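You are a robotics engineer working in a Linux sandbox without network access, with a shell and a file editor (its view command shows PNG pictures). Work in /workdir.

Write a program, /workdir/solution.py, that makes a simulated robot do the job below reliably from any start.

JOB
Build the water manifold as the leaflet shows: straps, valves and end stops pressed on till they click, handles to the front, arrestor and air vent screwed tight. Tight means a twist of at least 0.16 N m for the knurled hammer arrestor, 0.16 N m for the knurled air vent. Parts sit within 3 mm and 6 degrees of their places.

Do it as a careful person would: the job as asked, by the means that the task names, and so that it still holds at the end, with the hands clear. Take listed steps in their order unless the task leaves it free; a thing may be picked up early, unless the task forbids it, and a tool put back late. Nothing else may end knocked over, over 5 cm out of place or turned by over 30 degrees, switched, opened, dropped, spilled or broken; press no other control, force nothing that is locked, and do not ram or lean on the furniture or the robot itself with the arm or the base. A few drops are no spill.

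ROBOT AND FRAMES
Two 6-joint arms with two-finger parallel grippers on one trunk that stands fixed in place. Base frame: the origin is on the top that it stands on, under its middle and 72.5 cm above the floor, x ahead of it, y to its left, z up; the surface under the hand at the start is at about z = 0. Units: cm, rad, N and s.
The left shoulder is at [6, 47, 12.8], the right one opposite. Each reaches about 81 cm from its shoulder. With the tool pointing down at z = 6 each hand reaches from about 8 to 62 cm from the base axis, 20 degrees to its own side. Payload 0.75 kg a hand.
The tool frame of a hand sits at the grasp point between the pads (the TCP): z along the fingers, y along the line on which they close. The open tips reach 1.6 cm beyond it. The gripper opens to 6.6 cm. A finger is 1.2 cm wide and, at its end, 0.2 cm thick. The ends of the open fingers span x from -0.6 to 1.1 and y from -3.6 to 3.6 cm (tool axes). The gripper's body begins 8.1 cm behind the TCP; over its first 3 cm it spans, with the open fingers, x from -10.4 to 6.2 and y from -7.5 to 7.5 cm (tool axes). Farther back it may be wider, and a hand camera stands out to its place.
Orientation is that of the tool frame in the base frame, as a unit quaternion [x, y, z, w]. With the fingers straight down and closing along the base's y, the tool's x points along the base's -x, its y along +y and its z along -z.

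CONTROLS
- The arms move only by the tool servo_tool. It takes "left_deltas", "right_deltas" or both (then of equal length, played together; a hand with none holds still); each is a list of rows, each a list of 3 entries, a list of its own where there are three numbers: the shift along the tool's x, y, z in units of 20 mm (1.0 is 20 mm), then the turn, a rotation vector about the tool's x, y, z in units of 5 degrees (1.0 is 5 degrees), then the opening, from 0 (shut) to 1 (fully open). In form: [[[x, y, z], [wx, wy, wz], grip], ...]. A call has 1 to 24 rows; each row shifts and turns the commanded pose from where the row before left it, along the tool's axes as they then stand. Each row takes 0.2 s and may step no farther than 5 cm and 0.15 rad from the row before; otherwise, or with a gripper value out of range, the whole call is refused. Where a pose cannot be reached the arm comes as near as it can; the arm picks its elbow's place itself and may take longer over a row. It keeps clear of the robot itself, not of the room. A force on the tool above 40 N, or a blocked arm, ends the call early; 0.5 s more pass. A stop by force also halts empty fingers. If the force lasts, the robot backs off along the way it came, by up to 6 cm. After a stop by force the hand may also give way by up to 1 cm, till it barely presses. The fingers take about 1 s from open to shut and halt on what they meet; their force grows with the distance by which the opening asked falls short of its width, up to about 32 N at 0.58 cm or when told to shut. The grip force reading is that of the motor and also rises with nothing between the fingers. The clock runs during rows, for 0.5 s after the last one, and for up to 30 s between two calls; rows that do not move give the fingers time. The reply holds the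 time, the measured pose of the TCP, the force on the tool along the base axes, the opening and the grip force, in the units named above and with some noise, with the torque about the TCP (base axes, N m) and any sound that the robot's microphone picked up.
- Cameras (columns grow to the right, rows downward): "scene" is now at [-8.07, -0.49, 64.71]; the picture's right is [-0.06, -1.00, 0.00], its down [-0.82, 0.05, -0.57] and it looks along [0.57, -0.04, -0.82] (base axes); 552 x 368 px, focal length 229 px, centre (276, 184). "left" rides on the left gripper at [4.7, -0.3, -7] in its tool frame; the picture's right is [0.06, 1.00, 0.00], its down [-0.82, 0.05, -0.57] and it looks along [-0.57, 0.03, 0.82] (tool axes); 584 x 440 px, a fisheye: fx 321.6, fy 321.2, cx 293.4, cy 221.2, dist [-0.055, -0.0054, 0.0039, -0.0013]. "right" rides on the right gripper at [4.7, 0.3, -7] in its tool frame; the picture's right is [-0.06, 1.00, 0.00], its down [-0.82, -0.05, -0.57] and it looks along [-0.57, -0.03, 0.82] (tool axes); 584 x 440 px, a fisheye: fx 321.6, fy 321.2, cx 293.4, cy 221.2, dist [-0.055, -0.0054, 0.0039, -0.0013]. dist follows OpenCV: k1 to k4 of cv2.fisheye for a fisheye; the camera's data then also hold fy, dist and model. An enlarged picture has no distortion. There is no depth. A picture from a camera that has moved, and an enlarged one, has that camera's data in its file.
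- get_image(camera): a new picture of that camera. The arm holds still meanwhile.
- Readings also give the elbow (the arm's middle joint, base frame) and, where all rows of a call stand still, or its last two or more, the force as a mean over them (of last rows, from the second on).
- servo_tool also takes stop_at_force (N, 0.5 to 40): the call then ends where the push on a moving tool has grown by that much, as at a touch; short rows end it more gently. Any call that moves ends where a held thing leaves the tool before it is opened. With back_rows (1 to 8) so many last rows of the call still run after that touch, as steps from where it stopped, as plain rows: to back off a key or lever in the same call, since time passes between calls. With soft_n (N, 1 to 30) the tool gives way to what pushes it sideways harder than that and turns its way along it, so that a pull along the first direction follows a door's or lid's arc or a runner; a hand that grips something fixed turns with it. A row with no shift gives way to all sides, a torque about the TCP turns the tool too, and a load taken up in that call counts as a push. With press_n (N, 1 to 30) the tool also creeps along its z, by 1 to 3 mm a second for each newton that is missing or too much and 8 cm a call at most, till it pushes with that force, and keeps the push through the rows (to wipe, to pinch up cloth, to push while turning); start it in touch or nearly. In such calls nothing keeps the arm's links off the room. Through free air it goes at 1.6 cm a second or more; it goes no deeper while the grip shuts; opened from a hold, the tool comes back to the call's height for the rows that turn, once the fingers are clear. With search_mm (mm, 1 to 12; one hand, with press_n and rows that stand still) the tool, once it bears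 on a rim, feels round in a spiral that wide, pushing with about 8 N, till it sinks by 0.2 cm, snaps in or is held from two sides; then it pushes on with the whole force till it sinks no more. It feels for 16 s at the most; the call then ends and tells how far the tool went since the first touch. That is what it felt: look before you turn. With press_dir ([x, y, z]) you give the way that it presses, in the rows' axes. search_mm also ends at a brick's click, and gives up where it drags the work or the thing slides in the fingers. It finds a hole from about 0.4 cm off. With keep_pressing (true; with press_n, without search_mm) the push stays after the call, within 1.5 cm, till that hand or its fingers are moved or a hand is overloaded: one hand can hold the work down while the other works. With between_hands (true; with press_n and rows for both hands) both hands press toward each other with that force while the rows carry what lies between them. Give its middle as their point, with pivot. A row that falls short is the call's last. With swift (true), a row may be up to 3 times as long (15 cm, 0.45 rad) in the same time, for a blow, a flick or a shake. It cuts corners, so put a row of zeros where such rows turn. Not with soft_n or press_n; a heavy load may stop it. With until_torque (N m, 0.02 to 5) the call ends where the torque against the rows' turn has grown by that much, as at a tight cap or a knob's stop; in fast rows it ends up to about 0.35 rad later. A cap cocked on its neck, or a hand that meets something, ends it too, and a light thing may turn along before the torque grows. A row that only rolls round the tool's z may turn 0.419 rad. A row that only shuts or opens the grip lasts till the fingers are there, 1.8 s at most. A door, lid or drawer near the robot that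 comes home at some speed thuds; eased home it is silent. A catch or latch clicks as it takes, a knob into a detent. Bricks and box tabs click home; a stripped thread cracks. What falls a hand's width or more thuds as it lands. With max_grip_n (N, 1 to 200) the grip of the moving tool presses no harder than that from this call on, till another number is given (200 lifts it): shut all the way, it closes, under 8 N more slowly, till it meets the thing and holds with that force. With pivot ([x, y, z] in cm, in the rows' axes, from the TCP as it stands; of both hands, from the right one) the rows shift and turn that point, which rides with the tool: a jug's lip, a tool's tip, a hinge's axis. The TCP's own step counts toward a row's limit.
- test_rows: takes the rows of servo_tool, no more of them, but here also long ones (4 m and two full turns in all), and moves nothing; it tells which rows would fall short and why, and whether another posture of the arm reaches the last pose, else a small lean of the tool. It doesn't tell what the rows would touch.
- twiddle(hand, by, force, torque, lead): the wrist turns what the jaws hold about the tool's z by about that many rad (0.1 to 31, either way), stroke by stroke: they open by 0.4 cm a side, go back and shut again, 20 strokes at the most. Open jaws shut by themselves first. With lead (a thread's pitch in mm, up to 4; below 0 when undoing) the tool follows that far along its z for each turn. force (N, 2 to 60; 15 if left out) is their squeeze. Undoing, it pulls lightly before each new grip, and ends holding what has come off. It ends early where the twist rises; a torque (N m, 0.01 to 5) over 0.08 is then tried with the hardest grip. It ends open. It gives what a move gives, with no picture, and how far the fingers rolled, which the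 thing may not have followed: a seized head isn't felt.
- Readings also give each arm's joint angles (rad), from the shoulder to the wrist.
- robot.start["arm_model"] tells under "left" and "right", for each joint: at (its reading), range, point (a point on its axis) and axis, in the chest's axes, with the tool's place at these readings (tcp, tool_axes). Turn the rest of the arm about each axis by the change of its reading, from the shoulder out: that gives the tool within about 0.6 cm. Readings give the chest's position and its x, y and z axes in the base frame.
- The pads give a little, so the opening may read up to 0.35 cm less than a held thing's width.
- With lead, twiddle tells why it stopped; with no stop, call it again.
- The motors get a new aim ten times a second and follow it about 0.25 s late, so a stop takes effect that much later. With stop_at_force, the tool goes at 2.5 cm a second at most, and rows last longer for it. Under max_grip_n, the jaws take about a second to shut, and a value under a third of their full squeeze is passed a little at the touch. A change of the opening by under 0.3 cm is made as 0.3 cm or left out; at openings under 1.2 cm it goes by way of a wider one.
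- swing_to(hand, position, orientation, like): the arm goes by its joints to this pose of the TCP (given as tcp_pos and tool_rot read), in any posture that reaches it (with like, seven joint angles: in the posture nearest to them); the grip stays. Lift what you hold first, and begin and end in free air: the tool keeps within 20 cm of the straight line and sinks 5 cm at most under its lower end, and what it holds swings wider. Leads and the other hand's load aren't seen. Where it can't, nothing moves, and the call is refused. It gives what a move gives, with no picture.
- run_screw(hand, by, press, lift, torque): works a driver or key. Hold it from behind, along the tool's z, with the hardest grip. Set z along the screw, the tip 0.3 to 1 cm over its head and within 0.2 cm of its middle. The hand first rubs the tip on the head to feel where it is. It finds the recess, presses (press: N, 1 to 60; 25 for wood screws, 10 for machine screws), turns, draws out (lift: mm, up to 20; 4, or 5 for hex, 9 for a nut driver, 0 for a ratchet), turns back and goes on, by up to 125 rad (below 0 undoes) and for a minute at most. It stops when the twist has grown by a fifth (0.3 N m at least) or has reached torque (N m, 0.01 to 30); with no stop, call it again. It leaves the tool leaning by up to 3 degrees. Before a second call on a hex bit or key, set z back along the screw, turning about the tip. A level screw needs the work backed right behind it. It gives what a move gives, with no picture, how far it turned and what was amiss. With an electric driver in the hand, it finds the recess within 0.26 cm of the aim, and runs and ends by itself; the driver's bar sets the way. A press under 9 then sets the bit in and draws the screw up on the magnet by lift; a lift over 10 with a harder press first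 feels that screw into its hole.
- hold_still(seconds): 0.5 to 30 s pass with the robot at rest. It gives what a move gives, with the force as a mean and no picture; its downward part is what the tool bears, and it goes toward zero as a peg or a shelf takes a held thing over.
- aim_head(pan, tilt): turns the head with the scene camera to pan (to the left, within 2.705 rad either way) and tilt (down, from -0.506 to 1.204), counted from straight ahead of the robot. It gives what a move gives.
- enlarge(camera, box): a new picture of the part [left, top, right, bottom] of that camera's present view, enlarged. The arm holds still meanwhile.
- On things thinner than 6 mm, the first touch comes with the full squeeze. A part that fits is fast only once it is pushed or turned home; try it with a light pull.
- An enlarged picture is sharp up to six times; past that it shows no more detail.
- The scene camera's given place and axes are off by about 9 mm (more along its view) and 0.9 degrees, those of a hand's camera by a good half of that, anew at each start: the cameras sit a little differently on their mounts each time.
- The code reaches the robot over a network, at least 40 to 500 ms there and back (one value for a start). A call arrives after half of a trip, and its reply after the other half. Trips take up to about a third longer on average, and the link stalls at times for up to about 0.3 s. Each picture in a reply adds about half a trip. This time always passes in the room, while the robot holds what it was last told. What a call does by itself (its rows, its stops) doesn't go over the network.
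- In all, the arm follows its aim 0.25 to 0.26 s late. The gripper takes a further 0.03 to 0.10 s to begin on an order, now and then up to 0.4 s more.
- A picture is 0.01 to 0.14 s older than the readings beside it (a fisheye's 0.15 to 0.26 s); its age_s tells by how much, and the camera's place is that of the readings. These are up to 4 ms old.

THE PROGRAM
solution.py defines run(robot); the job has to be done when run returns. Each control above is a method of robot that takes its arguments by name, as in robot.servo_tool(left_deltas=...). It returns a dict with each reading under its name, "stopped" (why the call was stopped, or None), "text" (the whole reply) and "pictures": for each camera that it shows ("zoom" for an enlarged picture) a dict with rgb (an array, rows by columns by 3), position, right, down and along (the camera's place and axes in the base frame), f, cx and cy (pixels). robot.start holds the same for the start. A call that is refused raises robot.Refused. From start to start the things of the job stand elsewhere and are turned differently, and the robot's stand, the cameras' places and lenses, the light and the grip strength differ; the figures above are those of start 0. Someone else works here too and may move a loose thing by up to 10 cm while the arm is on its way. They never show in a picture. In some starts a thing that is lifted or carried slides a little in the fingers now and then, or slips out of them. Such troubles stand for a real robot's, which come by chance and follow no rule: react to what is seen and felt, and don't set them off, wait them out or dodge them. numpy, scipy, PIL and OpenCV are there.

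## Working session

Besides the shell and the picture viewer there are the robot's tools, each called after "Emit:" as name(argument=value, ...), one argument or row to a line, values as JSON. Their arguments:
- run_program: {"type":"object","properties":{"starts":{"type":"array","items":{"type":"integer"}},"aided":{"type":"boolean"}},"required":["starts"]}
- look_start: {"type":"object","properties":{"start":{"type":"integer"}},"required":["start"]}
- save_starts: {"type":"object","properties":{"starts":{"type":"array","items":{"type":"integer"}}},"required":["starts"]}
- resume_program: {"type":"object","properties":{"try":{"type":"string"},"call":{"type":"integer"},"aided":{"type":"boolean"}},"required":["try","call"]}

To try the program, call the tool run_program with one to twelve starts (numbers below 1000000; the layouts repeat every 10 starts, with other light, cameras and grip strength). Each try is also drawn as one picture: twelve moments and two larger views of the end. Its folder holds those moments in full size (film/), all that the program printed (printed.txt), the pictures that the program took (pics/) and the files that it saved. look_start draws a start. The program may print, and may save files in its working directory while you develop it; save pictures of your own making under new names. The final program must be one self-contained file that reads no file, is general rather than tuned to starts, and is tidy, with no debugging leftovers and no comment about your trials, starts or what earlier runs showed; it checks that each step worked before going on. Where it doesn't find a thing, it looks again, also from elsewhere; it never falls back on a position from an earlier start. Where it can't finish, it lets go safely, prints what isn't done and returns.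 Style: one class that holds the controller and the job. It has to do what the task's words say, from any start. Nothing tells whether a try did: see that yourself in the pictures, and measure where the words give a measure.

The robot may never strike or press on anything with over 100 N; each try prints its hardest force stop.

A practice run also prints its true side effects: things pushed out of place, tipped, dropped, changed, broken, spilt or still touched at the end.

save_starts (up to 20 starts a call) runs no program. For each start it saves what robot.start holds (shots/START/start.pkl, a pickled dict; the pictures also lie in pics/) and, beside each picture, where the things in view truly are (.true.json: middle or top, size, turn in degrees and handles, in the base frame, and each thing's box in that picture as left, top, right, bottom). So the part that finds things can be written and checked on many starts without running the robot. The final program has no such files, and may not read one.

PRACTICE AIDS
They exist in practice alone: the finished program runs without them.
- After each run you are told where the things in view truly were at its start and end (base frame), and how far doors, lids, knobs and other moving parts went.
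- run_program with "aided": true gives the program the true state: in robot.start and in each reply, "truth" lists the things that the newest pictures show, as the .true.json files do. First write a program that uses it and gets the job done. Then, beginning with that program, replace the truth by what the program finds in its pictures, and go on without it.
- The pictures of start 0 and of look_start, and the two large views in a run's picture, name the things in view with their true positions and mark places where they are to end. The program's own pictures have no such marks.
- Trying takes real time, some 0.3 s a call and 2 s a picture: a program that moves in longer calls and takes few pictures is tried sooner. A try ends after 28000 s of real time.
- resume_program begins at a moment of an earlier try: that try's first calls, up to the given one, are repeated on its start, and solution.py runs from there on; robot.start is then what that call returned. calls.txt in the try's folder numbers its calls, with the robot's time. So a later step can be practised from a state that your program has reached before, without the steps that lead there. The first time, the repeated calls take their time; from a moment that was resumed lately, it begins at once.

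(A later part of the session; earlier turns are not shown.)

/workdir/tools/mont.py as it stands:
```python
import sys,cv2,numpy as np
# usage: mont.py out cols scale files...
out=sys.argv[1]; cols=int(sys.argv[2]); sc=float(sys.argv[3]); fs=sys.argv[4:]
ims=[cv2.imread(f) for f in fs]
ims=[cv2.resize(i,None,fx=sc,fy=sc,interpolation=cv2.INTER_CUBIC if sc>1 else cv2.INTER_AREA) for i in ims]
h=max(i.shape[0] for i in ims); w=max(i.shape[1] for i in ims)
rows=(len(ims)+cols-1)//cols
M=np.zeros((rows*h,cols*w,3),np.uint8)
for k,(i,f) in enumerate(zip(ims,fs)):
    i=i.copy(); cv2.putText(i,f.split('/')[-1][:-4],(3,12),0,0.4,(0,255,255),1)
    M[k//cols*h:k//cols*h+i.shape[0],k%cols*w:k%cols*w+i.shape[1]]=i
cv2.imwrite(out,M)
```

```bash
cd /workdir; sed -n '/FILL 12 /,$p' runs/034_start150/log.txt | cut -c1-260 | head -120
```

```text
[364 640s] FILL 12 red valve
[364 640s] PICK red valve [25.02 -39.45 1.18] right cost 3.19 tilt 50 h (0, 0, 5.85) w 2.68 gap 1.8 hid 1  to [26.00 -36.00 0.00]
[367 649s]   look red_valve 137/0.68  | poor 
[367 649s]   handle sd 0.2 
[369 652s]   look red_valve 192/0.58  | poor 
[369 652s]   settled 0 [0.05 -0.09 0.02 -0.07 -0.18 -0.32]
[372 656s]   look  load 193/0.67  | poor 
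[372 656s]   in hand [-0.08 -0.01 0.02 0.27 0.22 -0.75] w 2.56 grip 29.9
[372 656s] PUT DOWN red valve
[375 664s]   look  load 195/0.76  | poor 
[377 666s]   look  load 196/0.76  | poor 
[379 669s]   settled 2 [0.03 0.02 0.03 -0.07 -0.20 0.02]
[381 671s]   press 3  went [0.02 -0.01 -0.50 0.09 -0.06 -0.22] over -5.66 F [1.2, -1.1, 7.7] w 2.56
[385 676s]   look red_valve 139/0.78  | poor 
[385 676s] PICK red valve [25.59 -36.47 3.10] right cost 0.32 tilt 10 h (0, 0, 4.5) w 2.68 gap 1.8 hid 0  to [27.86 4.98 5.58]
[387 681s]   look red_valve 124/0.74  | poor 
[387 681s]   handle sd 0.8 
[389 684s]   look red_valve 192/0.64  | poor 
[390 685s]   settled 1 [0.04 -0.02 0.06 -0.21 -0.09 0.22]
[393 689s]   look  load 188/0.22  | poor red_valve:188/0.22
[393 689s]   in hand [0.01 -0.04 -0.10 1.11 0.43 -0.56] w 2.6 grip 30.4
[395 694s]   look board 556/0.76 load 118/0.69 slid [0.33 -0.63 -2.36 11.47 5.83 0.05] | poor 
[397 698s]   look board 512/0.74 load 133/0.65  | poor 
[397 698s] SETBACK out of reach
[405 706s] SURVEY 3s missing [] poor 
[405 706s] FILL 12 red valve
[405 706s] PUT DOWN red valve
[407 712s]   look  load 149/0.52  | poor 
[409 714s]   look  load 150/0.52  | poor 
[410 716s]   settled 1 [0.03 -0.01 -0.05 -0.16 -0.15 -0.07]
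[412 719s]   press 3  went [0.03 -0.00 -0.53 0.10 -0.27 -0.02] over -5.63 F [-0.7, -0.1, 6.9] w 2.6
[416 723s]   look red_valve 80/0.67  | poor 
[416 723s] SETBACK the red valve did not go on
[423 727s] SURVEY 2s missing [] poor 
[423 727s] FILL 12 red valve
[423 727s] PICK red valve [31.41 -35.87 3.10] right cost 0.26 tilt 10 h (0, 0, 4.5) w 2.68 gap 1.8 hid 0  to [27.88 4.99 5.57]
[425 732s]   look red_valve 119/0.73  | poor 
[425 732s]   handle sd 0.8 
[427 734s]   look red_valve 194/0.67  | poor 
[430 738s]   settled 3 [-0.09 -0.03 -0.09 -0.16 0.10 0.03]
[433 741s]   look  load 182/0.58  | poor 
[433 741s]   in hand [0.09 -0.17 -0.08 0.46 0.20 0.05] w 2.62 grip 30.4
[435 747s]   look board 481/0.77 load 163/0.63  | poor 
[437 750s]   look board 478/0.76 load 157/0.62  | poor 
[442 757s]   settled 5 [0.07 -0.01 -0.15 -0.11 -0.10 -0.05]
[444 760s]   press 10  went [0.01 0.07 -2.08 0.82 0.08 0.15] over 0.36 F [1.2, 1.7, 1.3] w 2.62
[446 763s]   push 22 went [-0.06 -0.02 -0.44 -0.21 0.33 -0.02] F [1.2, 4.4, 20.2] T [-0.09, 0.01, -0.07] w 2.62 q [1.22 0.69 0.96 -0.13 1.34 0.76]
[447 765s]   push 26 went [-0.00 -0.01 -0.03 -0.18 0.12 -0.06] F [-0.6, -2.8, 24.0] T [0.13, -0.04, 0.01] w 2.62 q [1.22 0.69 0.95 -0.13 1.34 0.76]
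[448 767s]   push 29 went [-0.00 -0.00 -0.01 -0.08 0.14 -0.06] F [0.0, -3.2, 27.1] T [0.18, 0.01, -0.03] w 2.62 q [1.22 0.70 0.95 -0.12 1.35 0.76]
[449 769s]   push 31 went [0.01 0.03 -0.03 -0.02 0.01 -0.00] F [-1.1, -3.6, 28.3] T [0.23, 0.07, 0.04] w 2.62 q [1.22 0.70 0.95 -0.12 1.35 0.76]
[450 771s]   push 31 went [-0.00 -0.01 0.00 -0.05 0.02 -0.01] F [0.6, 0.2, 32.9] T [0.1, 0.19, -0.01] w 2.62 q [1.22 0.70 0.95 -0.12 1.35 0.76]
[454 775s]   look board 688/0.72  | poor 
[454 775s] SETBACK the red valve is not home
[461 782s] SURVEY 2s missing [] poor 
[461 782s] FILL 12 red valve
[463 789s]   look board 755/0.72  | poor blue_valve:12/0.28
[463 789s]   handle sd 0.7 
[465 792s]   look board 753/0.72  | poor 
[467 796s]   settled 2 [-0.04 0.04 -0.23 0.39 0.20 -0.04]
[470 799s]   settled 2 [-0.01 -0.03 0.02 -0.26 -0.17 -0.02]
[472 802s]   push 22 went [0.02 0.05 -0.34 0.33 0.03 -0.05] F [1.1, -0.2, 20.2] T [-0.11, 0.05, 0.02] w 2.56 q [-1.17 0.46 1.37 0.23 1.36 -1.72]
[473 804s]   push 26 went [0.01 0.01 -0.02 -0.03 -0.01 -0.00] F [1.7, -2.3, 27.5] T [-0.01, 0.13, 0.07] w 2.56 q [-1.17 0.46 1.38 0.23 1.35 -1.72]
[474 806s]   push 29 went [0.00 0.00 -0.01 0.06 -0.08 -0.06] F [0.7, -1.7, 30.7] T [-0.04, 0.17, 0.09] w 2.56 q [-1.17 0.46 1.38 0.23 1.35 -1.72]
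[475 808s]   push 31 went [-0.00 0.00 -0.02 -0.00 -0.05 -0.05] F [0.0, -2.4, 32.0] T [0.0, 0.12, 0.06] w 2.56 q [-1.17 0.46 1.38 0.23 1.35 -1.72]
[476 810s]   push 31 went [0.00 -0.01 -0.03 -0.04 -0.01 -0.02] F [0.8, -1.3, 33.3] T [-0.02, 0.15, 0.08] w 2.56 q [-1.17 0.46 1.38 0.23 1.35 -1.72]
[480 814s]   look board 722/0.72  | poor blue_valve:24/0.42
[480 814s] SETBACK the red valve is not home
[487 821s] SURVEY 3s missing [] poor 
[487 821s] FILL 12 red valve
[487 821s] TURN OVER red valve
[487 821s] PICK red valve [27.21 5.01 8.62] left cost 0.45 tilt 10 h (0, 0, 4.5) w 2.68 gap 1.8 hid 0  to [17.00 6.00 0.00]
[489 838s]   look board 754/0.73  | poor 
[489 838s]   handle sd 0.6 
[491 842s]   look board 754/0.71  | poor 
[492 844s]   settled 1 [0.12 -0.02 -0.09 0.06 -0.15 0.14]
[495 848s]   look  load 186/0.64  | poor 
[495 848s]   in hand [-0.04 0.05 -0.03 0.27 -0.82 1.02] w 2.62 grip 29.9
[495 848s] PUT DOWN red valve
[498 857s]   look  load 188/0.58  | poor 
[500 859s]   look  load 208/0.59  | poor 
[502 862s]   settled 2 [-0.02 0.06 -0.04 0.18 -0.03 0.10]
[504 864s]   press 3  went [0.00 -0.06 -0.59 -0.15 0.18 0.15] over -5.69 F [0.0, 1.2, 11.2] w 2.62
[508 868s]   look red_valve 136/0.71  | poor 
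[508 868s] SETBACK no hand can get at the red valve
[516 890s] SURVEY 2s missing [] poor 
[516 890s] FILL 12 red valve
[516 890s] TURN OVER red valve
[516 890s] SETBACK no hand can get at the red valve
[521 890s] SURVEY 2s missing [] poor 
[521 890s] FILL 12 red valve
[521 890s] TURN OVER red valve
[521 890s] SETBACK no hand can get at the red valve
[526 890s] SURVEY 2s missing [] poor 
[526 890s] FILL 12 red valve
[526 890s] TURN OVER red valve
[526 890s] SETBACK no hand can get at the red valve
[531 890s] SURVEY 3s missing [] poor 
[531 890s] FILL 12 red valve
[531 890s] TURN OVER red valve
[531 890s] SETBACK no hand can get at the red valve
[536 890s] SURVEY 2s missing [] poor 
[536 890s] FILL 12 red valve
[536 890s] TURN OVER red valve
[536 890s] SETBACK no hand can get at the red valve
```

```bash
cd /workdir; sed -n '/FILL 10 /,$p' runs/034_start156/log.txt | cut -c1-220 | head -90
```

```text
[433 819s] FILL 10 blue valve
[433 819s] PICK blue valve [27.01 16.14 1.18] left cost 5.26 tilt 70 h (0, 0, 5.85) w 2.68 gap 1.8 hid 1  to [26.00 21.00 0.00]
[436 830s]   forget blue valve [27.01 16.14 1.18] 52/0.52
[436 830s]   look blue_valve 0/1.00  | poor 
[436 830s]   forget blue valve [27.01 16.14 1.18] 52/0.52
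[436 830s] SETBACK the blue valve is not where it was thought to be
[444 840s] SURVEY 4s missing ['blue valve'] poor 
[444 840s] INSPECT [27.01 16.14 0.00] 0
[446 849s]   found blue valve [27.16 16.17 1.18] up 0.0 yaw -86
[446 849s] FILL 10 blue valve
[446 849s] PICK blue valve [27.15 16.17 1.18] left cost 5.20 tilt 70 h (0, 0, 5.85) w 2.68 gap 1.8 hid 1  to [26.00 21.00 0.00]
[449 860s]   forget blue valve [27.15 16.17 1.18] 47/0.50
[449 860s]   look blue_valve 0/1.00  | poor 
[449 860s]   forget blue valve [27.15 16.17 1.18] 47/0.50
[449 860s] SETBACK the blue valve is not where it was thought to be
[457 872s] SURVEY 5s missing ['blue valve'] poor 
[457 872s] INSPECT [27.15 16.17 0.00] 0
[459 882s]   found blue valve [27.16 16.18 1.18] up 0.0 yaw -86
[459 882s] FILL 10 blue valve
[459 882s] PICK blue valve [27.14 16.18 1.18] left cost 5.19 tilt 70 h (0, 0, 5.85) w 2.68 gap 1.8 hid 1  to [26.00 21.00 0.00]
[462 893s]   forget blue valve [27.14 16.18 1.18] 47/0.49
[462 893s]   look blue_valve 0/1.00  | poor 
[462 893s]   forget blue valve [27.14 16.18 1.18] 47/0.49
[462 893s] SETBACK the blue valve is not where it was thought to be
[470 905s] SURVEY 4s missing ['blue valve'] poor 
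[470 905s] INSPECT [27.14 16.18 0.00] 0
[472 914s]   found blue valve [27.09 17.44 1.18] up 0.0 yaw 93
[472 914s] FILL 10 blue valve
[472 914s] PICK blue valve [27.08 17.44 1.18] left cost 4.60 tilt 70 h (0, 0, 5.85) w 2.68 gap 1.8 hid 1  to [26.00 21.00 0.00]
[474 919s]   forget blue valve [27.08 17.44 1.18] 47/0.53
[474 919s]   look blue_valve 0/1.00  | poor board:117/0.37
[474 919s]   forget blue valve [27.07 17.44 1.18] 47/0.53
[474 919s] SETBACK the blue valve is not where it was thought to be
[481 926s] SURVEY 3s missing ['blue valve'] poor 
[481 926s] INSPECT [27.08 17.44 0.00] 0
[483 934s]   found blue valve [27.16 16.16 1.18] up 0.0 yaw -87
[483 934s] FILL 10 blue valve
[483 934s] PICK blue valve [27.15 16.14 1.18] left cost 5.19 tilt 70 h (0, 0, 5.85) w 2.68 gap 1.8 hid 1  to [26.00 21.00 0.00]
[486 946s]   forget blue valve [27.15 16.14 1.18] 48/0.52
[486 946s]   look blue_valve 0/1.00  | poor 
[486 946s]   forget blue valve [27.15 16.14 1.18] 48/0.52
[486 946s] SETBACK the blue valve is not where it was thought to be
[494 957s] SURVEY 4s missing ['blue valve'] poor 
[494 957s] INSPECT [27.15 16.14 0.00] 0
[496 966s]   found blue valve [27.08 17.46 1.18] up 0.0 yaw 93
[496 966s] FILL 10 blue valve
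[496 966s] PICK blue valve [27.08 17.45 1.18] left cost 4.58 tilt 70 h (0, 0, 5.85) w 2.68 gap 1.8 hid 1  to [26.00 21.00 0.00]
[498 972s]   forget blue valve [27.08 17.45 1.18] 47/0.53
[498 972s]   look blue_valve 0/1.00  | poor board:119/0.45
[498 972s]   forget blue valve [27.08 17.45 1.18] 47/0.53
[498 972s] SETBACK the blue valve is not where it was thought to be
[505 979s] SURVEY 3s missing ['blue valve'] poor 
[505 979s] INSPECT [27.08 17.45 0.00] 0
[507 987s]   found blue valve [27.08 17.38 1.18] up 0.0 yaw 93
[507 987s] FILL 10 blue valve
[507 987s] PICK blue valve [27.07 17.39 1.18] left cost 4.57 tilt 70 h (0, 0, 5.85) w 2.68 gap 1.8 hid 1  to [26.00 21.00 0.00]
[509 992s]   forget blue valve [27.07 17.39 1.18] 46/0.53
[509 992s]   look blue_valve 0/1.00  | poor board:118/0.48
[509 992s]   forget blue valve [27.07 17.39 1.18] 46/0.53
[509 992s] SETBACK the blue valve is not where it was thought to be
[516 999s] SURVEY 4s missing ['blue valve'] poor 
[516 999s] INSPECT [27.07 17.39 0.00] 0
[518 1008s]   found blue valve [27.17 16.14 1.18] up 0.0 yaw -86
[518 1008s] FILL 10 blue valve
[518 1008s] PICK blue valve [27.16 16.12 1.18] left cost 5.20 tilt 70 h (0, 0, 5.85) w 2.68 gap 1.8 hid 1  to [26.00 21.00 0.00]
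[521 1019s]   forget blue valve [27.16 16.12 1.18] 47/0.50
[521 1019s]   look blue_valve 0/1.00  | poor 
[521 1019s]   forget blue valve [27.16 16.12 1.18] 47/0.50
[521 1019s] SETBACK the blue valve is not where it was thought to be
[529 1030s] SURVEY 4s missing ['blue valve'] poor 
[529 1030s] INSPECT [27.16 16.12 0.00] 0
[531 1039s]   found blue valve [27.14 16.18 1.18] up 0.0 yaw -87
[531 1039s] FILL 10 blue valve
[531 1039s] PICK blue valve [27.12 16.18 1.18] left cost 5.19 tilt 70 h (0, 0, 5.85) w 2.68 gap 1.8 hid 1  to [26.00 21.00 0.00]
[534 1050s]   forget blue valve [27.12 16.18 1.18] 48/0.51
[534 1050s]   look blue_valve 0/1.00  | poor 
[534 1050s]   forget blue valve [27.12 16.18 1.18] 48/0.51
[534 1050s] SETBACK the blue valve is not where it was thought to be
[542 1061s] SURVEY 4s missing ['blue valve'] poor 
[542 1061s] INSPECT [27.12 16.18 0.00] 0
[544 1071s]   found blue valve [27.16 16.19 1.18] up 0.0 yaw -87
[544 1071s] FILL 10 blue valve
[544 1071s] PICK blue valve [27.15 16.18 1.18] left cost 5.18 tilt 70 h (0, 0, 5.85) w 2.68 gap 1.8 hid 1  to [26.00 21.00 0.00]
[547 1082s]   forget blue valve [27.15 16.18 1.18] 47/0.51
[547 1082s]   look blue_valve 0/1.00  | poor 
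[547 1082s]   forget blue valve [27.15 16.18 1.18] 47/0.51
[547 1082s] SETBACK the blue valve is not where it was thought to be
```

```bash
cd /workdir; sed -n '/FILL 7 /,/FILL 10/p' runs/034_start156/log.txt | grep -vE "push|settled|handle sd 0" | cut -c1-200 | head -90; ls runs/034_start156/ov_04[3-5]*; python3 tools/mont.py /tmp/m.png 3 0.8 runs/034_start156/ov_0436_left.jpg runs/034_start156/ov_0446_left.jpg runs/034_start156/ov_0449_left.jpg
```

```text
[247 473s] FILL 7 blue valve
[247 473s] PICK blue valve [29.88 17.11 3.10] left cost 1.85 tilt 30 h (0, 0, 5.4) w 2.68 gap 1.8 hid 0  to [30.62 -10.50 5.53]
[250 487s]   look blue_valve 117/0.75  | poor 
[252 490s]   forget blue valve [29.88 17.11 3.09] 117/0.75
[252 490s]   look blue_valve 0/1.00  | poor board:147/0.39
[252 490s]   forget blue valve [29.88 17.11 3.09] 117/0.75
[252 490s] SETBACK the blue valve is not where it was thought to be
[259 499s]   found blue valve [27.59 17.79 1.18] up 0.0 yaw 93
[259 499s] SURVEY 3s missing [] poor blue_valve:48/0.48
[259 499s] INSPECT [27.61 17.81 1.18] 0
[261 507s]   forget blue valve [27.57 17.77 1.18] 51/0.22
[261 507s]   found blue valve [27.16 16.16 1.18] up 0.0 yaw -87
[261 507s] FILL 7 blue valve
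[261 507s] PICK blue valve [12.77 14.60 3.10] left cost 3.88 tilt 30 h (0, 0, 5.85) w 2.68 gap 1.8 hid 1  to [30.62 -10.52 5.55]
[263 518s]   look blue_valve 117/0.77  | poor blue_valve:54/0.08
[265 522s]   look blue_valve 175/0.65  | poor 
[269 528s]   look  load 170/0.63  | poor blue_valve:44/0.07
[269 528s]   in hand [0.12 -0.05 -0.19 1.38 0.19 -0.85] w 2.56 grip 31.9
[271 533s]   look board 389/0.70 load 164/0.55  | poor 
[273 536s]   look board 380/0.74 load 160/0.56  | poor 
[275 542s]   press 10  went [0.17 0.03 -2.19 -1.17 -0.11 0.46] over 0.17 F [2.1, -2.5, 5.6] w 2.56
[277 545s]   > servo_tool  heard: snap snap
[281 549s]   look board 555/0.71  | poor 
[281 549s]   handle sd 1.7 
[281 549s] DONE blue valve misfit 0.10 [0.03 0.01 0.01 0.27 0.18 1.12] 105/0.67
[288 557s]   forget blue valve [27.12 16.20 1.18] 52/0.22
[288 557s] SURVEY 4s missing ['blue valve'] poor 
[288 557s] INSPECT [29.88 17.11 0.00] 0
[290 566s]   found blue valve [27.02 16.16 1.18] up 0.0 yaw -87
[290 566s] FILL 8 blue valve
[290 566s] PICK blue valve [7.28 23.08 3.10] left cost 2.36 tilt 35 h (0, 0, 4.5) w 2.68 gap 1.8 hid 1  to [30.65 -5.17 5.58]
[292 576s]   look blue_valve 126/0.70  | poor blue_valve:37/0.48
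[294 578s]   look blue_valve 159/0.50  | poor 
[298 584s]   look  load 131/0.54 slid [-0.00 0.00 0.23 2.47 2.43 0.01] | poor blue_valve:31/0.43
[298 584s]   in hand [0.00 -0.00 -0.22 -2.45 -2.10 -0.16] w 2.6 grip 32.0
[300 589s]   look board 499/0.72 load 126/0.54  | poor 
[302 593s]   look board 532/0.68 load 133/0.51  | poor 
[310 605s]   press 10  went [0.02 0.11 -0.21 -1.09 0.07 0.25] over 2.31 F [0.0, 1.8, 9.7] w 2.6
[314 609s]   look board 520/0.72 load 130/0.54  | poor 
[316 612s]   look board 508/0.70 load 120/0.50  | poor 
[321 623s]   > servo_tool stopped in row 8 (left hand): it sank and bears again, or is held from two sides; the commanded pose is now the measured one the left tool went since the first touch: [-0.13,
[322 624s]   press 10 {'search_mm': 4} went [0.04 -0.05 -2.05 -0.52 0.64 0.58] over 0.33 F [1.3, -1.2, 0.4] w 2.58
[324 627s]   > servo_tool  heard: snap snap
[328 632s]   look board 641/0.70  | poor 
[328 632s]   handle sd 1.2 
[328 632s] SETBACK the handle of the blue valve is not to the front
[336 641s]   forget blue valve [27.03 16.24 1.18] 52/0.20
[336 641s] SURVEY 4s missing ['blue valve'] poor 
[336 641s] INSPECT [29.88 17.11 0.00] 0
[338 650s]   found blue valve [27.06 16.14 1.18] up 0.0 yaw -87
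[338 650s] FILL 8 blue valve
[341 660s]   look board 680/0.59  | poor 
[343 663s]   look board 624/0.54  | poor arrestor:13/0.26 blue_valve:196/0.42
[349 672s]   > servo_tool  heard: pop pop
[352 676s]   > servo_tool  heard: snap snap
[356 680s]   look board 681/0.59  | poor arrestor:58/0.50
[356 680s]   handle sd 1.1 
[356 680s] DONE blue valve misfit 0.09 [0.00 -0.00 -0.08 -0.23 0.17 0.48] 121/0.60
[356 680s] FILL 9 blue valve
[356 680s] PICK blue valve [20.54 18.00 1.17] left cost 1.68 tilt -90 h (0, 0, 5.85) w 2.68 gap 1.8 hid 0  to [11.04 22.89 1.35]
[359 698s]   look blue_valve 125/0.69  | poor blue_valve:34/0.19
[361 701s]   look blue_valve 168/0.63  | poor blue_valve:39/0.13
[364 706s]   look  load 129/0.68  | poor 
[364 706s]   in hand [0.02 -0.01 0.09 -0.79 -0.44 0.00] w 2.55 grip 32.1
[364 706s] PUT DOWN blue valve
[367 715s]   look  load 129/0.63  | poor 
[369 718s]   look  load 129/0.60  | poor 
[373 724s]   press 3  went [0.02 -0.02 -0.40 -0.15 -0.11 -0.14] over -4.22 F [-2.3, 1.1, 9.2] w 2.55
[377 728s]   look blue_valve 121/0.68  | poor 
[377 728s] PICK blue valve [13.24 25.01 1.17] left cost 3.05 tilt -45 h (0, 0, 5.85) w 2.68 gap 1.8 hid 0  to [14.00 24.00 0.00]
[379 734s]   look blue_valve 112/0.64  | poor 
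[381 736s]   look blue_valve 138/0.48  | poor blue_valve:138/0.48
[385 742s]   look  load 96/0.54 slid [-0.01 0.00 0.00 -0.45 2.73 0.26] | poor 
[385 742s]   in hand [-0.04 -0.02 -0.11 0.17 -3.03 -0.47] w 2.55 grip 31.8
[385 742s] PUT DOWN blue valve
[388 749s]   look  load 89/0.59  | poor 
[390 752s]   look  load 50/0.62  | poor 
[395 758s]   press 3  went [0.02 -0.06 -0.33 -0.07 0.04 -0.12] over -5.55 F [2.1, -2.3, 8.0] w 2.55
[399 763s]   look blue_valve 110/0.58  | poor 
[399 763s] PICK blue valve [13.68 23.35 3.10] left cost 0.54 tilt -0 h (0, 0, 4.5) w 2.68 gap 1.8 hid 0  to [30.72 0.18 5.57]
[401 768s]   look blue_valve 120/0.66  | poor 
[403 771s]   look blue_valve 196/0.69  | poor 
[409 779s]   look  load 182/0.65  | poor 
[409 779s]   in hand [-0.02 -0.03 0.04 0.50 -0.52 -0.77] w 2.6 grip 32.4
[411 783s]   look board 567/0.68 load 167/0.59  | poor blue_valve:31/0.06
[413 787s]   look board 497/0.66 load 164/0.57  | poor 
[418 796s]   press 10  went [0.06 -0.05 -2.32 -0.72 -0.25 0.05] over 0.04 F [1.6, -2.5, 5.2] w 2.6
[420 798s]   > servo_tool  heard: snap snap
[424 803s]   look board 659/0.67  | poor blue_valve:22/0.03
[424 803s]   handle sd 1.0 
runs/034_start156/ov_0431_scene.jpg
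runs/034_start156/ov_0433_left.jpg
runs/034_start156/ov_0436_left.jpg
runs/034_start156/ov_0444_scene.jpg
runs/034_start156/ov_0446_left.jpg
runs/034_start156/ov_0449_left.jpg
runs/034_start156/ov_0457_scene.jpg
runs/034_start156/ov_0459_left.jpg
```

View /tmp/m.png

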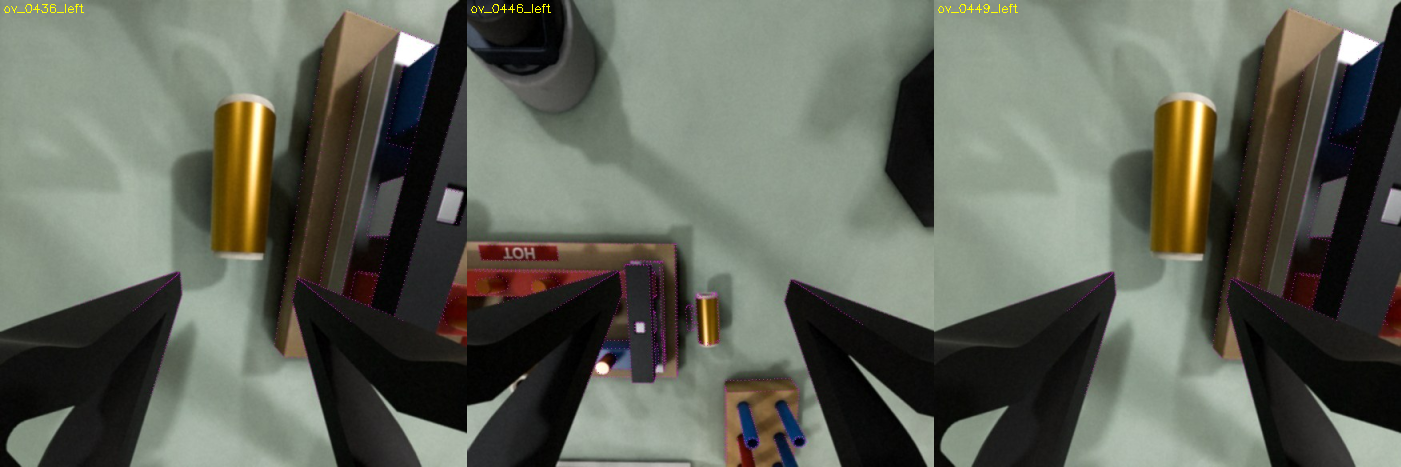

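```bash
cd /workdir; ls runs/034_start156/ov_02[45]*; sed -n '/FILL 7 /,/SETBACK/p' runs/034_start156/log.txt | head -12| cut -c1-200; grep -nE "^ *2(4[6-9]|5[0-3]) " runs/034_start156/calls.txt | cut -c1-250;  python3 tools/mont.py /tmp/m.png 2 1.0 runs/034_start156/ov_0250_left.jpg runs/034_start156/ov_0252_left.jpg
```

```text
runs/034_start156/ov_0247_right.jpg
runs/034_start156/ov_0250_left.jpg
runs/034_start156/ov_0252_left.jpg
runs/034_start156/ov_0259_scene.jpg
[247 473s] FILL 7 blue valve
[247 473s] PICK blue valve [29.88 17.11 3.10] left cost 1.85 tilt 30 h (0, 0, 5.4) w 2.68 gap 1.8 hid 0  to [30.62 -10.50 5.53]
[250 487s]   look blue_valve 117/0.75  | poor 
[250 487s]   handle sd 0.8 
[252 490s]   forget blue valve [29.88 17.11 3.09] 117/0.75
[252 490s]   look blue_valve 0/1.00  | poor board:147/0.39
[252 490s]   forget blue valve [29.88 17.11 3.09] 117/0.75
[252 490s] SETBACK the blue valve is not where it was thought to be
[261 507s] FILL 7 blue valve
[261 507s] PICK blue valve [12.77 14.60 3.10] left cost 3.88 tilt 30 h (0, 0, 5.85) w 2.68 gap 1.8 hid 1  to [30.62 -10.52 5.55]
[263 518s]   look blue_valve 117/0.77  | poor blue_valve:54/0.08
[263 518s]   handle sd 0.9 
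246:246 473.2 s servo_tool
247:247 473.4 s enlarge
248:248 482.6 s servo_tool
249:249 486.8 s servo_tool
250:250 486.9 s enlarge
251:251 490.2 s servo_tool
252:252 490.4 s enlarge
253:253 493.9 s swing_to
```

View /tmp/m.png

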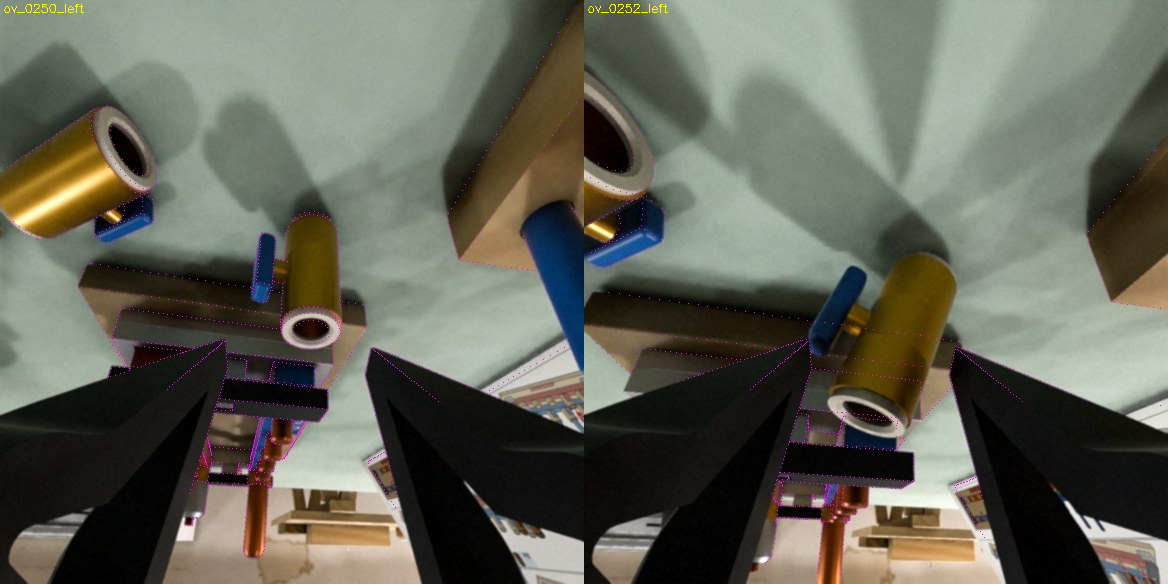

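```bash
cd /workdir; sed -n '/FILL 11 /,/FILL 12/p' runs/034_start150/log.txt | grep -vE "handle sd 0" | cut -c1-330 | head -50
```

```text
[318 566s] FILL 11 red valve
[318 566s] PICK red valve [23.01 -31.81 3.10] right cost 1.27 tilt 20 h (0, 0, 5.4) w 2.68 gap 1.8 hid 0  to [27.91 10.42 5.58]
[321 577s]   look red_valve 113/0.78  | poor 
[323 580s]   look red_valve 182/0.67  | poor 
[324 581s]   settled 1 [-0.08 -0.05 -0.07 0.15 0.58 -0.34]
[327 585s]   look  load 165/0.62  | poor 
[327 585s]   in hand [0.06 -0.05 0.05 0.23 0.90 -0.93] w 2.58 grip 30.1
[328 588s]   > servo_tool stopped in row 5 (right hand): the held thing left the tool; the commanded pose is now the measured one  
[329 588s] SETBACK the arm was stopped on its way
[329 588s]   forget red valve [26.11 -27.28 16.90] 165/0.62
[337 594s]   found red valve [25.03 -39.45 1.18] up 0.0 yaw 76
[337 594s] SURVEY 5s missing [] poor 
[337 594s] INSPECT [25.02 -39.45 1.18] 0
[339 602s] FILL 11 red valve
[339 602s] PICK red valve [17.10 -17.41 3.09] right cost 1.94 tilt 20 h (0, 0, 5.85) w 2.68 gap 1.8 hid 0  to [27.89 10.40 5.58]
[341 608s]   look red_valve 111/0.78  | poor 
[343 611s]   look red_valve 177/0.65  | poor 
[344 613s]   settled 1 [-0.08 0.01 0.04 0.08 -0.01 0.35]
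[347 617s]   look  load 167/0.65  | poor 
[347 617s]   in hand [-0.05 0.02 0.04 -0.18 0.47 0.62] w 2.56 grip 30.1
[349 621s]   look board 397/0.68 load 163/0.66  | poor blue_valve:74/0.49
[351 624s]   look board 349/0.68 load 151/0.65  | poor 
[356 630s]   settled 5 [0.00 -0.03 -0.19 -0.15 -0.01 0.02]
[358 633s]   press 10  went [0.10 0.03 -2.41 0.70 -0.39 -0.25] over 0.05 F [1.3, 4.6, 4.0] w 2.56
[360 636s]   > servo_tool  heard: snap snap
[360 636s]   push 22 went [-0.01 -0.10 -0.44 -0.62 0.04 0.04] F [-0.8, -1.6, 21.8] T [0.11, -0.11, -0.03] w 2.54 q [1.20 0.74 0.84 0.03 1.20 -0.08]
[364 640s]   look board 491/0.73  | poor 
[364 640s]   handle sd 1.5 
[364 640s] DONE red valve misfit 0.10 [-0.01 0.03 -0.08 -0.05 -0.12 -0.52] 95/0.78
[364 640s] FILL 12 red valve
```

```bash
cd /workdir; grep -E "FILL|SETBACK|PICK|INSPECT|forget|found|SURVEY|moved|  > " runs/034_start159/log.txt | sed -n '/FILL 7/,$p' | cut -c1-170 | head -130
```

```text
[326 596s] FILL 7 blue valve
[326 596s] PICK blue valve [8.58 19.68 3.10] left cost 1.93 tilt 30 h (0, 0, 5.4) w 2.68 gap 1.8 hid 1  to [21.20 -10.48 5.56]
[347 641s]   > servo_tool  heard: snap snap
[351 645s] FILL 8 blue valve
[351 645s] PICK blue valve [16.42 18.72 3.10] left cost 0.81 tilt -10 h (0, 0, 4.5) w 2.68 gap 1.8 hid 0  to [21.25 -5.07 5.56]
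[369 680s]   > servo_tool  heard: snap snap
[373 685s] FILL 9 blue valve
[373 685s] PICK blue valve [-0.67 12.85 3.10] left cost 3.10 tilt 50 h (0, 0, 4.5) w 2.68 gap 1.8 hid 1  to [14.00 21.00 0.00]
[392 725s] PICK blue valve [13.70 20.31 3.10] left cost 0.68 tilt -10 h (0, 0, 4.5) w 2.68 gap 1.8 hid 0  to [21.23 0.29 5.55]
[410 758s]   > servo_tool  heard: snap snap
[414 762s] FILL 10 blue valve
[414 762s] PICK blue valve [7.80 31.18 1.18] left cost 3.07 tilt 105 h (0, 0, 0.35) w 2.68 gap 1.8 hid 0  to [24.34 34.17 1.35]
[435 807s] PICK blue valve [25.90 36.88 1.18] left cost 2.98 tilt -45 h (0, 0, 5.85) w 2.68 gap 1.8 hid 0  to [26.00 36.00 0.00]
[440 822s]   forget blue valve [25.88 36.82 1.19] 115/0.57
[440 822s]   forget blue valve [25.89 36.82 1.19] 115/0.57
[440 822s] SETBACK the blue valve is not where it was thought to be
[448 830s] SURVEY 6s missing ['blue valve'] poor 
[448 830s] INSPECT [25.88 36.82 0.00] 0
[450 840s]   found blue valve [25.85 36.91 1.18] up 0.0 yaw 137
[450 840s] FILL 10 blue valve
[450 840s] PICK blue valve [25.86 36.90 1.18] left cost 2.99 tilt -45 h (0, 0, 5.85) w 2.68 gap 1.8 hid 0  to [26.00 36.00 0.00]
[455 854s]   forget blue valve [25.84 36.83 1.18] 116/0.57
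[455 854s]   forget blue valve [25.84 36.83 1.18] 116/0.57
[455 854s] SETBACK the blue valve is not where it was thought to be
[463 862s] SURVEY 5s missing ['blue valve'] poor 
[463 862s] INSPECT [25.84 36.83 0.00] 0
[465 870s]   found blue valve [25.84 36.91 1.18] up 0.0 yaw 137
[465 870s] FILL 10 blue valve
[465 870s] PICK blue valve [25.86 36.90 1.18] left cost 2.99 tilt -45 h (0, 0, 5.85) w 2.68 gap 1.8 hid 0  to [26.00 36.00 0.00]
[470 883s]   forget blue valve [25.86 36.82 1.18] 114/0.59
[470 883s]   forget blue valve [25.86 36.82 1.18] 114/0.59
[470 883s] SETBACK the blue valve is not where it was thought to be
[478 891s] SURVEY 4s missing ['blue valve'] poor 
[478 891s] INSPECT [25.86 36.82 0.00] 0
[480 899s]   found blue valve [25.84 36.89 1.18] up 0.0 yaw 137
[480 899s] FILL 10 blue valve
[480 899s] PICK blue valve [25.85 36.89 1.18] left cost 2.99 tilt -45 h (0, 0, 5.85) w 2.68 gap 1.8 hid 0  to [26.00 36.00 0.00]
[485 912s]   forget blue valve [25.85 36.82 1.18] 115/0.59
[485 912s]   forget blue valve [25.85 36.82 1.18] 115/0.59
[485 912s] SETBACK the blue valve is not where it was thought to be
[493 920s] SURVEY 4s missing ['blue valve'] poor 
[493 920s] INSPECT [25.85 36.82 0.00] 0
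[495 927s]   found blue valve [25.85 36.89 1.18] up 0.0 yaw 137
[495 927s] FILL 10 blue valve
[495 927s] PICK blue valve [25.86 36.89 1.18] left cost 2.99 tilt -45 h (0, 0, 5.85) w 2.68 gap 1.8 hid 0  to [26.00 36.00 0.00]
[500 940s]   forget blue valve [25.86 36.82 1.18] 114/0.57
[500 940s]   forget blue valve [25.86 36.82 1.18] 114/0.57
[500 940s] SETBACK the blue valve is not where it was thought to be
[508 949s] SURVEY 4s missing ['blue valve'] poor 
[508 949s] INSPECT [25.86 36.82 0.00] 0
[510 956s]   found blue valve [25.87 36.91 1.18] up 0.0 yaw 137
[510 956s] FILL 10 blue valve
[510 956s] PICK blue valve [25.88 36.90 1.18] left cost 2.99 tilt -45 h (0, 0, 5.85) w 2.68 gap 1.8 hid 0  to [26.00 36.00 0.00]
[515 968s]   forget blue valve [25.86 36.84 1.18] 114/0.60
[515 968s]   forget blue valve [25.86 36.84 1.18] 114/0.60
[515 968s] SETBACK the blue valve is not where it was thought to be
[523 977s] SURVEY 5s missing ['blue valve'] poor 
[523 977s] INSPECT [25.86 36.84 0.00] 0
[525 985s]   found blue valve [25.86 36.91 1.18] up 0.0 yaw 137
[525 985s] FILL 10 blue valve
[525 985s] PICK blue valve [25.87 36.90 1.18] left cost 2.99 tilt -45 h (0, 0, 5.85) w 2.68 gap 1.8 hid 0  to [26.00 36.00 0.00]
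[530 998s]   forget blue valve [25.85 36.84 1.18] 115/0.58
[530 998s]   forget blue valve [25.85 36.84 1.18] 115/0.58
[530 998s] SETBACK the blue valve is not where it was thought to be
[538 1006s] SURVEY 6s missing ['blue valve'] poor 
[538 1006s] INSPECT [25.85 36.84 0.00] 0
[540 1015s]   found blue valve [25.88 36.91 1.18] up 0.0 yaw 137
[540 1015s] FILL 10 blue valve
[540 1015s] PICK blue valve [25.88 36.90 1.18] left cost 2.99 tilt -45 h (0, 0, 5.85) w 2.68 gap 1.8 hid 0  to [26.00 36.00 0.00]
[545 1029s]   forget blue valve [25.87 36.85 1.18] 114/0.61
[545 1029s]   forget blue valve [25.87 36.85 1.18] 114/0.61
[545 1029s] SETBACK the blue valve is not where it was thought to be
[553 1038s] SURVEY 6s missing ['blue valve'] poor 
[553 1038s] INSPECT [25.87 36.85 0.00] 0
[555 1047s]   found blue valve [25.84 36.88 1.18] up 0.0 yaw 137
[555 1047s] FILL 10 blue valve
[555 1047s] PICK blue valve [25.86 36.88 1.18] left cost 2.99 tilt -45 h (0, 0, 5.85) w 2.68 gap 1.8 hid 0  to [26.00 36.00 0.00]
[575 1082s] PICK blue valve [25.79 35.41 3.10] left cost 0.45 tilt -0 h (0, 0, 4.5) w 2.68 gap 1.8 hid 0  to [21.25 5.68 5.60]
[593 1112s]   > servo_tool  heard: snap snap
[597 1117s] FILL 11 red valve
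[597 1117s] PICK red valve [6.89 -29.38 3.09] right cost 3.05 tilt 30 h (0, 0, 4.5) w 2.68 gap 1.8 hid 1  to [12.82 5.79 5.58]
[616 1158s]   > servo_tool  heard: snap snap
[620 1162s] FILL 12 red valve
[620 1162s] PICK red valve [-3.05 -22.21 3.10] right cost 3.41 tilt -50 h (0, 0, 4.5) w 2.68 gap 1.8 hid 0  to [29.00 -30.00 0.00]
[640 1203s] PICK red valve [28.57 -30.36 3.10] right cost 1.65 tilt 30 h (0, 0, 4.5) w 2.68 gap 1.8 hid 1  to [12.80 0.37 5.61]
[658 1241s]   > servo_tool  heard: snap snap
[662 1245s] FILL 13 end stop
[662 1245s] PICK end stop [18.71 -28.70 1.49] right cost 1.45 tilt 20 h (0, 0, 2.4) w 2.66 gap 1.8 hid 0  to [12.80 -5.05 5.62]
[680 1282s]   > servo_tool  heard: snap snap
[684 1286s] FILL 14 end stop
[684 1286s] PICK blue pipe [24.37 20.23 4.88] left cost 0.20 tilt 20 h (0, 0, 5.5) w 1.54 gap 1.8 hid 1  to [14.00 21.00 0.00]
[707 1358s] PICK red pipe [29.30 19.95 4.89] left cost 0.16 tilt 20 h (0, 0, 5.5) w 1.54 gap 1.8 hid 1  to [32.00 12.00 0.00]
[725 1418s] PICK red pipe [32.37 11.83 4.50] left cost 0.05 tilt 20 h (0, 0, 5.5) w 1.54 gap 1.8 hid 1  to [32.00 9.00 0.00]
[745 1472s] PICK red pipe [32.31 8.66 4.50] right cost 0.03 tilt 20 h (0, 0, 5.5) w 1.54 gap 1.8 hid 0  to [32.00 9.00 0.00]
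[764 1532s] PICK red pipe [32.15 9.03 4.50] right cost 0.03 tilt 20 h (0, 0, 5.5) w 1.54 gap 1.8 hid 0  to [32.00 9.00 0.00]
[786 1588s] SETBACK no hand can take the end stop to its place
[793 1595s] SURVEY 3s missing [] poor 
[793 1595s] FILL 14 end stop
[793 1595s] PICK red pipe [32.06 9.40 4.50] right cost 0.03 tilt 20 h (0, 0, 5.5) w 1.54 gap 1.8 hid 0  to [32.00 9.00 0.00]
[817 1658s] PICK red pipe [32.28 9.38 4.50] right cost 0.03 tilt 20 h (0, 0, 5.5) w 1.54 gap 1.8 hid 0  to [32.00 9.00 0.00]
[836 1711s] PICK red pipe [32.16 9.39 4.50] right cost 0.03 tilt 20 h (0, 0, 5.5) w 1.54 gap 1.8 hid 0  to [32.00 9.00 0.00]
[857 1766s] PICK red pipe [32.33 9.29 4.50] right cost 0.03 tilt 20 h (0, 0, 5.5) w 1.54 gap 1.8 hid 0  to [32.00 9.00 0.00]
[876 1820s] PICK red pipe [32.25 9.36 4.50] right cost 0.03 tilt 20 h (0, 0, 5.5) w 1.54 gap 1.8 hid 0  to [32.00 9.00 0.00]
[897 1875s] SETBACK no hand can take the end stop to its place
[904 1882s] SURVEY 3s missing [] poor 
[904 1882s] FILL 14 end stop
[904 1882s] PICK red pipe [32.21 9.41 4.50] right cost 0.03 tilt 20 h (0, 0, 5.5) w 1.54 gap 1.8 hid 0  to [32.00 9.00 0.00]
[924 1941s] PICK red pipe [32.25 9.37 4.50] right cost 0.03 tilt 20 h (0, 0, 5.5) w 1.54 gap 1.8 hid 0  to [32.00 9.00 0.00]
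[943 1994s] PICK red pipe [32.22 9.33 4.50] right cost 0.03 tilt 20 h (0, 0, 5.5) w 1.54 gap 1.8 hid 0  to [32.00 9.00 0.00]
[962 2046s] PICK red pipe [32.30 9.59 4.50] right cost 0.03 tilt 20 h (0, 0, 5.5) w 1.54 gap 1.8 hid 0  to [32.00 9.00 0.00]
[982 2100s] PICK red pipe [32.23 9.17 4.50] right cost 0.03 tilt 20 h (0, 0, 5.5) w 1.54 gap 1.8 hid 0  to [32.00 9.00 0.00]
[1003 2156s] SETBACK no hand can take the end stop to its place
[1010 2162s] SURVEY 3s missing [] poor 
[1010 2162s] FILL 14 end stop
[1010 2162s] PICK red pipe [32.34 9.30 4.50] right cost 0.03 tilt 20 h (0, 0, 5.5) w 1.54 gap 1.8 hid 0  to [32.00 9.00 0.00]
[1034 2225s] PICK red pipe [32.26 9.32 4.50] right cost 0.03 tilt 20 h (0, 0, 5.5) w 1.54 gap 1.8 hid 0  to [32.00 9.00 0.00]
[1053 2278s] PICK red pipe [32.13 9.36 4.50] right cost 0.03 tilt 20 h (0, 0, 5.5) w 1.54 gap 1.8 hid 0  to [32.00 9.00 0.00]
[1075 2334s] PICK red pipe [32.26 9.25 4.50] right cost 0.03 tilt 20 h (0, 0, 5.5) w 1.54 gap 1.8 hid 0  to [32.00 9.00 0.00]
[1095 2388s] PICK red pipe [32.32 9.41 4.50] right cost 0.03 tilt 20 h (0, 0, 5.5) w 1.54 gap 1.8 hid 0  to [32.00 9.00 0.00]
[1116 2443s] SETBACK no hand can take the end stop to its place
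[1123 2450s] SURVEY 3s missing [] poor 
[1123 2450s] FILL 14 end stop
[1123 2450s] PICK red pipe [32.16 9.44 4.50] right cost 0.03 tilt 20 h (0, 0, 5.5) w 1.54 gap 1.8 hid 0  to [32.00 9.00 0.00]
[1146 2512s] PICK red pipe [31.99 9.27 4.50] right cost 0.03 tilt 20 h (0, 0, 5.5) w 1.54 gap 1.8 hid 0  to [32.00 9.00 0.00]
[1166 2566s] PICK red pipe [32.20 9.19 4.50] right cost 0.03 tilt 20 h (0, 0, 5.5) w 1.54 gap 1.8 hid 0  to [32.00 9.00 0.00]
[1187 2621s] PICK red pipe [32.00 9.07 4.50] right cost 0.03 tilt 20 h (0, 0, 5.5) w 1.54 gap 1.8 hid 0  to [32.00 9.00 0.00]
[1207 2675s] PICK red pipe [32.27 9.36 4.50] right cost 0.03 tilt 20 h (0, 0, 5.5) w 1.54 gap 1.8 hid 0  to [32.00 9.00 0.00]
[1229 2731s] SETBACK no hand can take the end stop to its place
[1236 2738s] SURVEY 3s missing [] poor 
[1236 2738s] FILL 14 end stop
```

```bash
cd /workdir; sed -n '/^\[414 /,/^\[450 /p' runs/034_start159/log.txt | cut -c1-200;  python3 tools/mont.py /tmp/m.png 3 0.8 runs/034_start159/ov_0435_left.jpg runs/034_start159/ov_0438_left.jpg runs/034_start159/ov_0440_left.jpg; ls runs/034_start159/ov_04[34]*; ls runs/034_start159/pics | tail -3
```

```text
[414 762s]   look board 886/0.70  | poor 
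[414 762s]   handle sd 1.0 
[414 762s] DONE blue valve misfit 0.13 [-0.00 -0.01 -0.07 -0.07 0.72 -0.60] 112/0.65
[414 762s] FILL 10 blue valve
[414 762s] PICK blue valve [7.80 31.18 1.18] left cost 3.07 tilt 105 h (0, 0, 0.35) w 2.68 gap 1.8 hid 0  to [24.34 34.17 1.35]
[417 776s]   look blue_valve 110/0.75  | poor 
[417 776s]   handle sd 0.2 
[419 779s]   look blue_valve 138/0.54  | poor 
[419 779s]   settled 0 [0.07 -0.06 0.03 -0.17 -0.13 -0.16]
[422 783s]   look  load 93/0.60  | poor 
[422 783s]   in hand [-0.04 0.01 -0.03 0.32 -0.26 -0.16] w 2.54 grip 29.3
[422 783s] PUT DOWN blue valve
[426 796s]   look  load 129/0.66  | poor 
[428 799s]   look  load 129/0.71  | poor 
[429 800s]   settled 1 [0.04 0.04 -0.06 0.13 -0.01 0.19]
[431 803s]   press 3  went [-0.04 0.01 -0.41 0.18 0.17 -0.25] over -4.23 F [-0.8, 0.1, 6.0] w 2.54
[435 807s]   look blue_valve 119/0.80  | poor 
[435 807s] PICK blue valve [25.90 36.88 1.18] left cost 2.98 tilt -45 h (0, 0, 5.85) w 2.68 gap 1.8 hid 0  to [26.00 36.00 0.00]
[438 819s]   look blue_valve 115/0.57  | poor 
[438 819s]   handle sd 0.2 
[440 822s]   forget blue valve [25.88 36.82 1.19] 115/0.57
[440 822s]   look blue_valve 0/1.00  | poor 
[440 822s]   forget blue valve [25.89 36.82 1.19] 115/0.57
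[440 822s] SETBACK the blue valve is not where it was thought to be
[448 830s] SURVEY 6s missing ['blue valve'] poor 
[448 830s] INSPECT [25.88 36.82 0.00] 0
[450 840s]   found blue valve [25.85 36.91 1.18] up 0.0 yaw 137
runs/034_start159/ov_0435_left.jpg
runs/034_start159/ov_0438_left.jpg
runs/034_start159/ov_0440_left.jpg
runs/034_start159/ov_0448_scene.jpg
992_zoom.png
999_zoom.json
999_zoom.png
```

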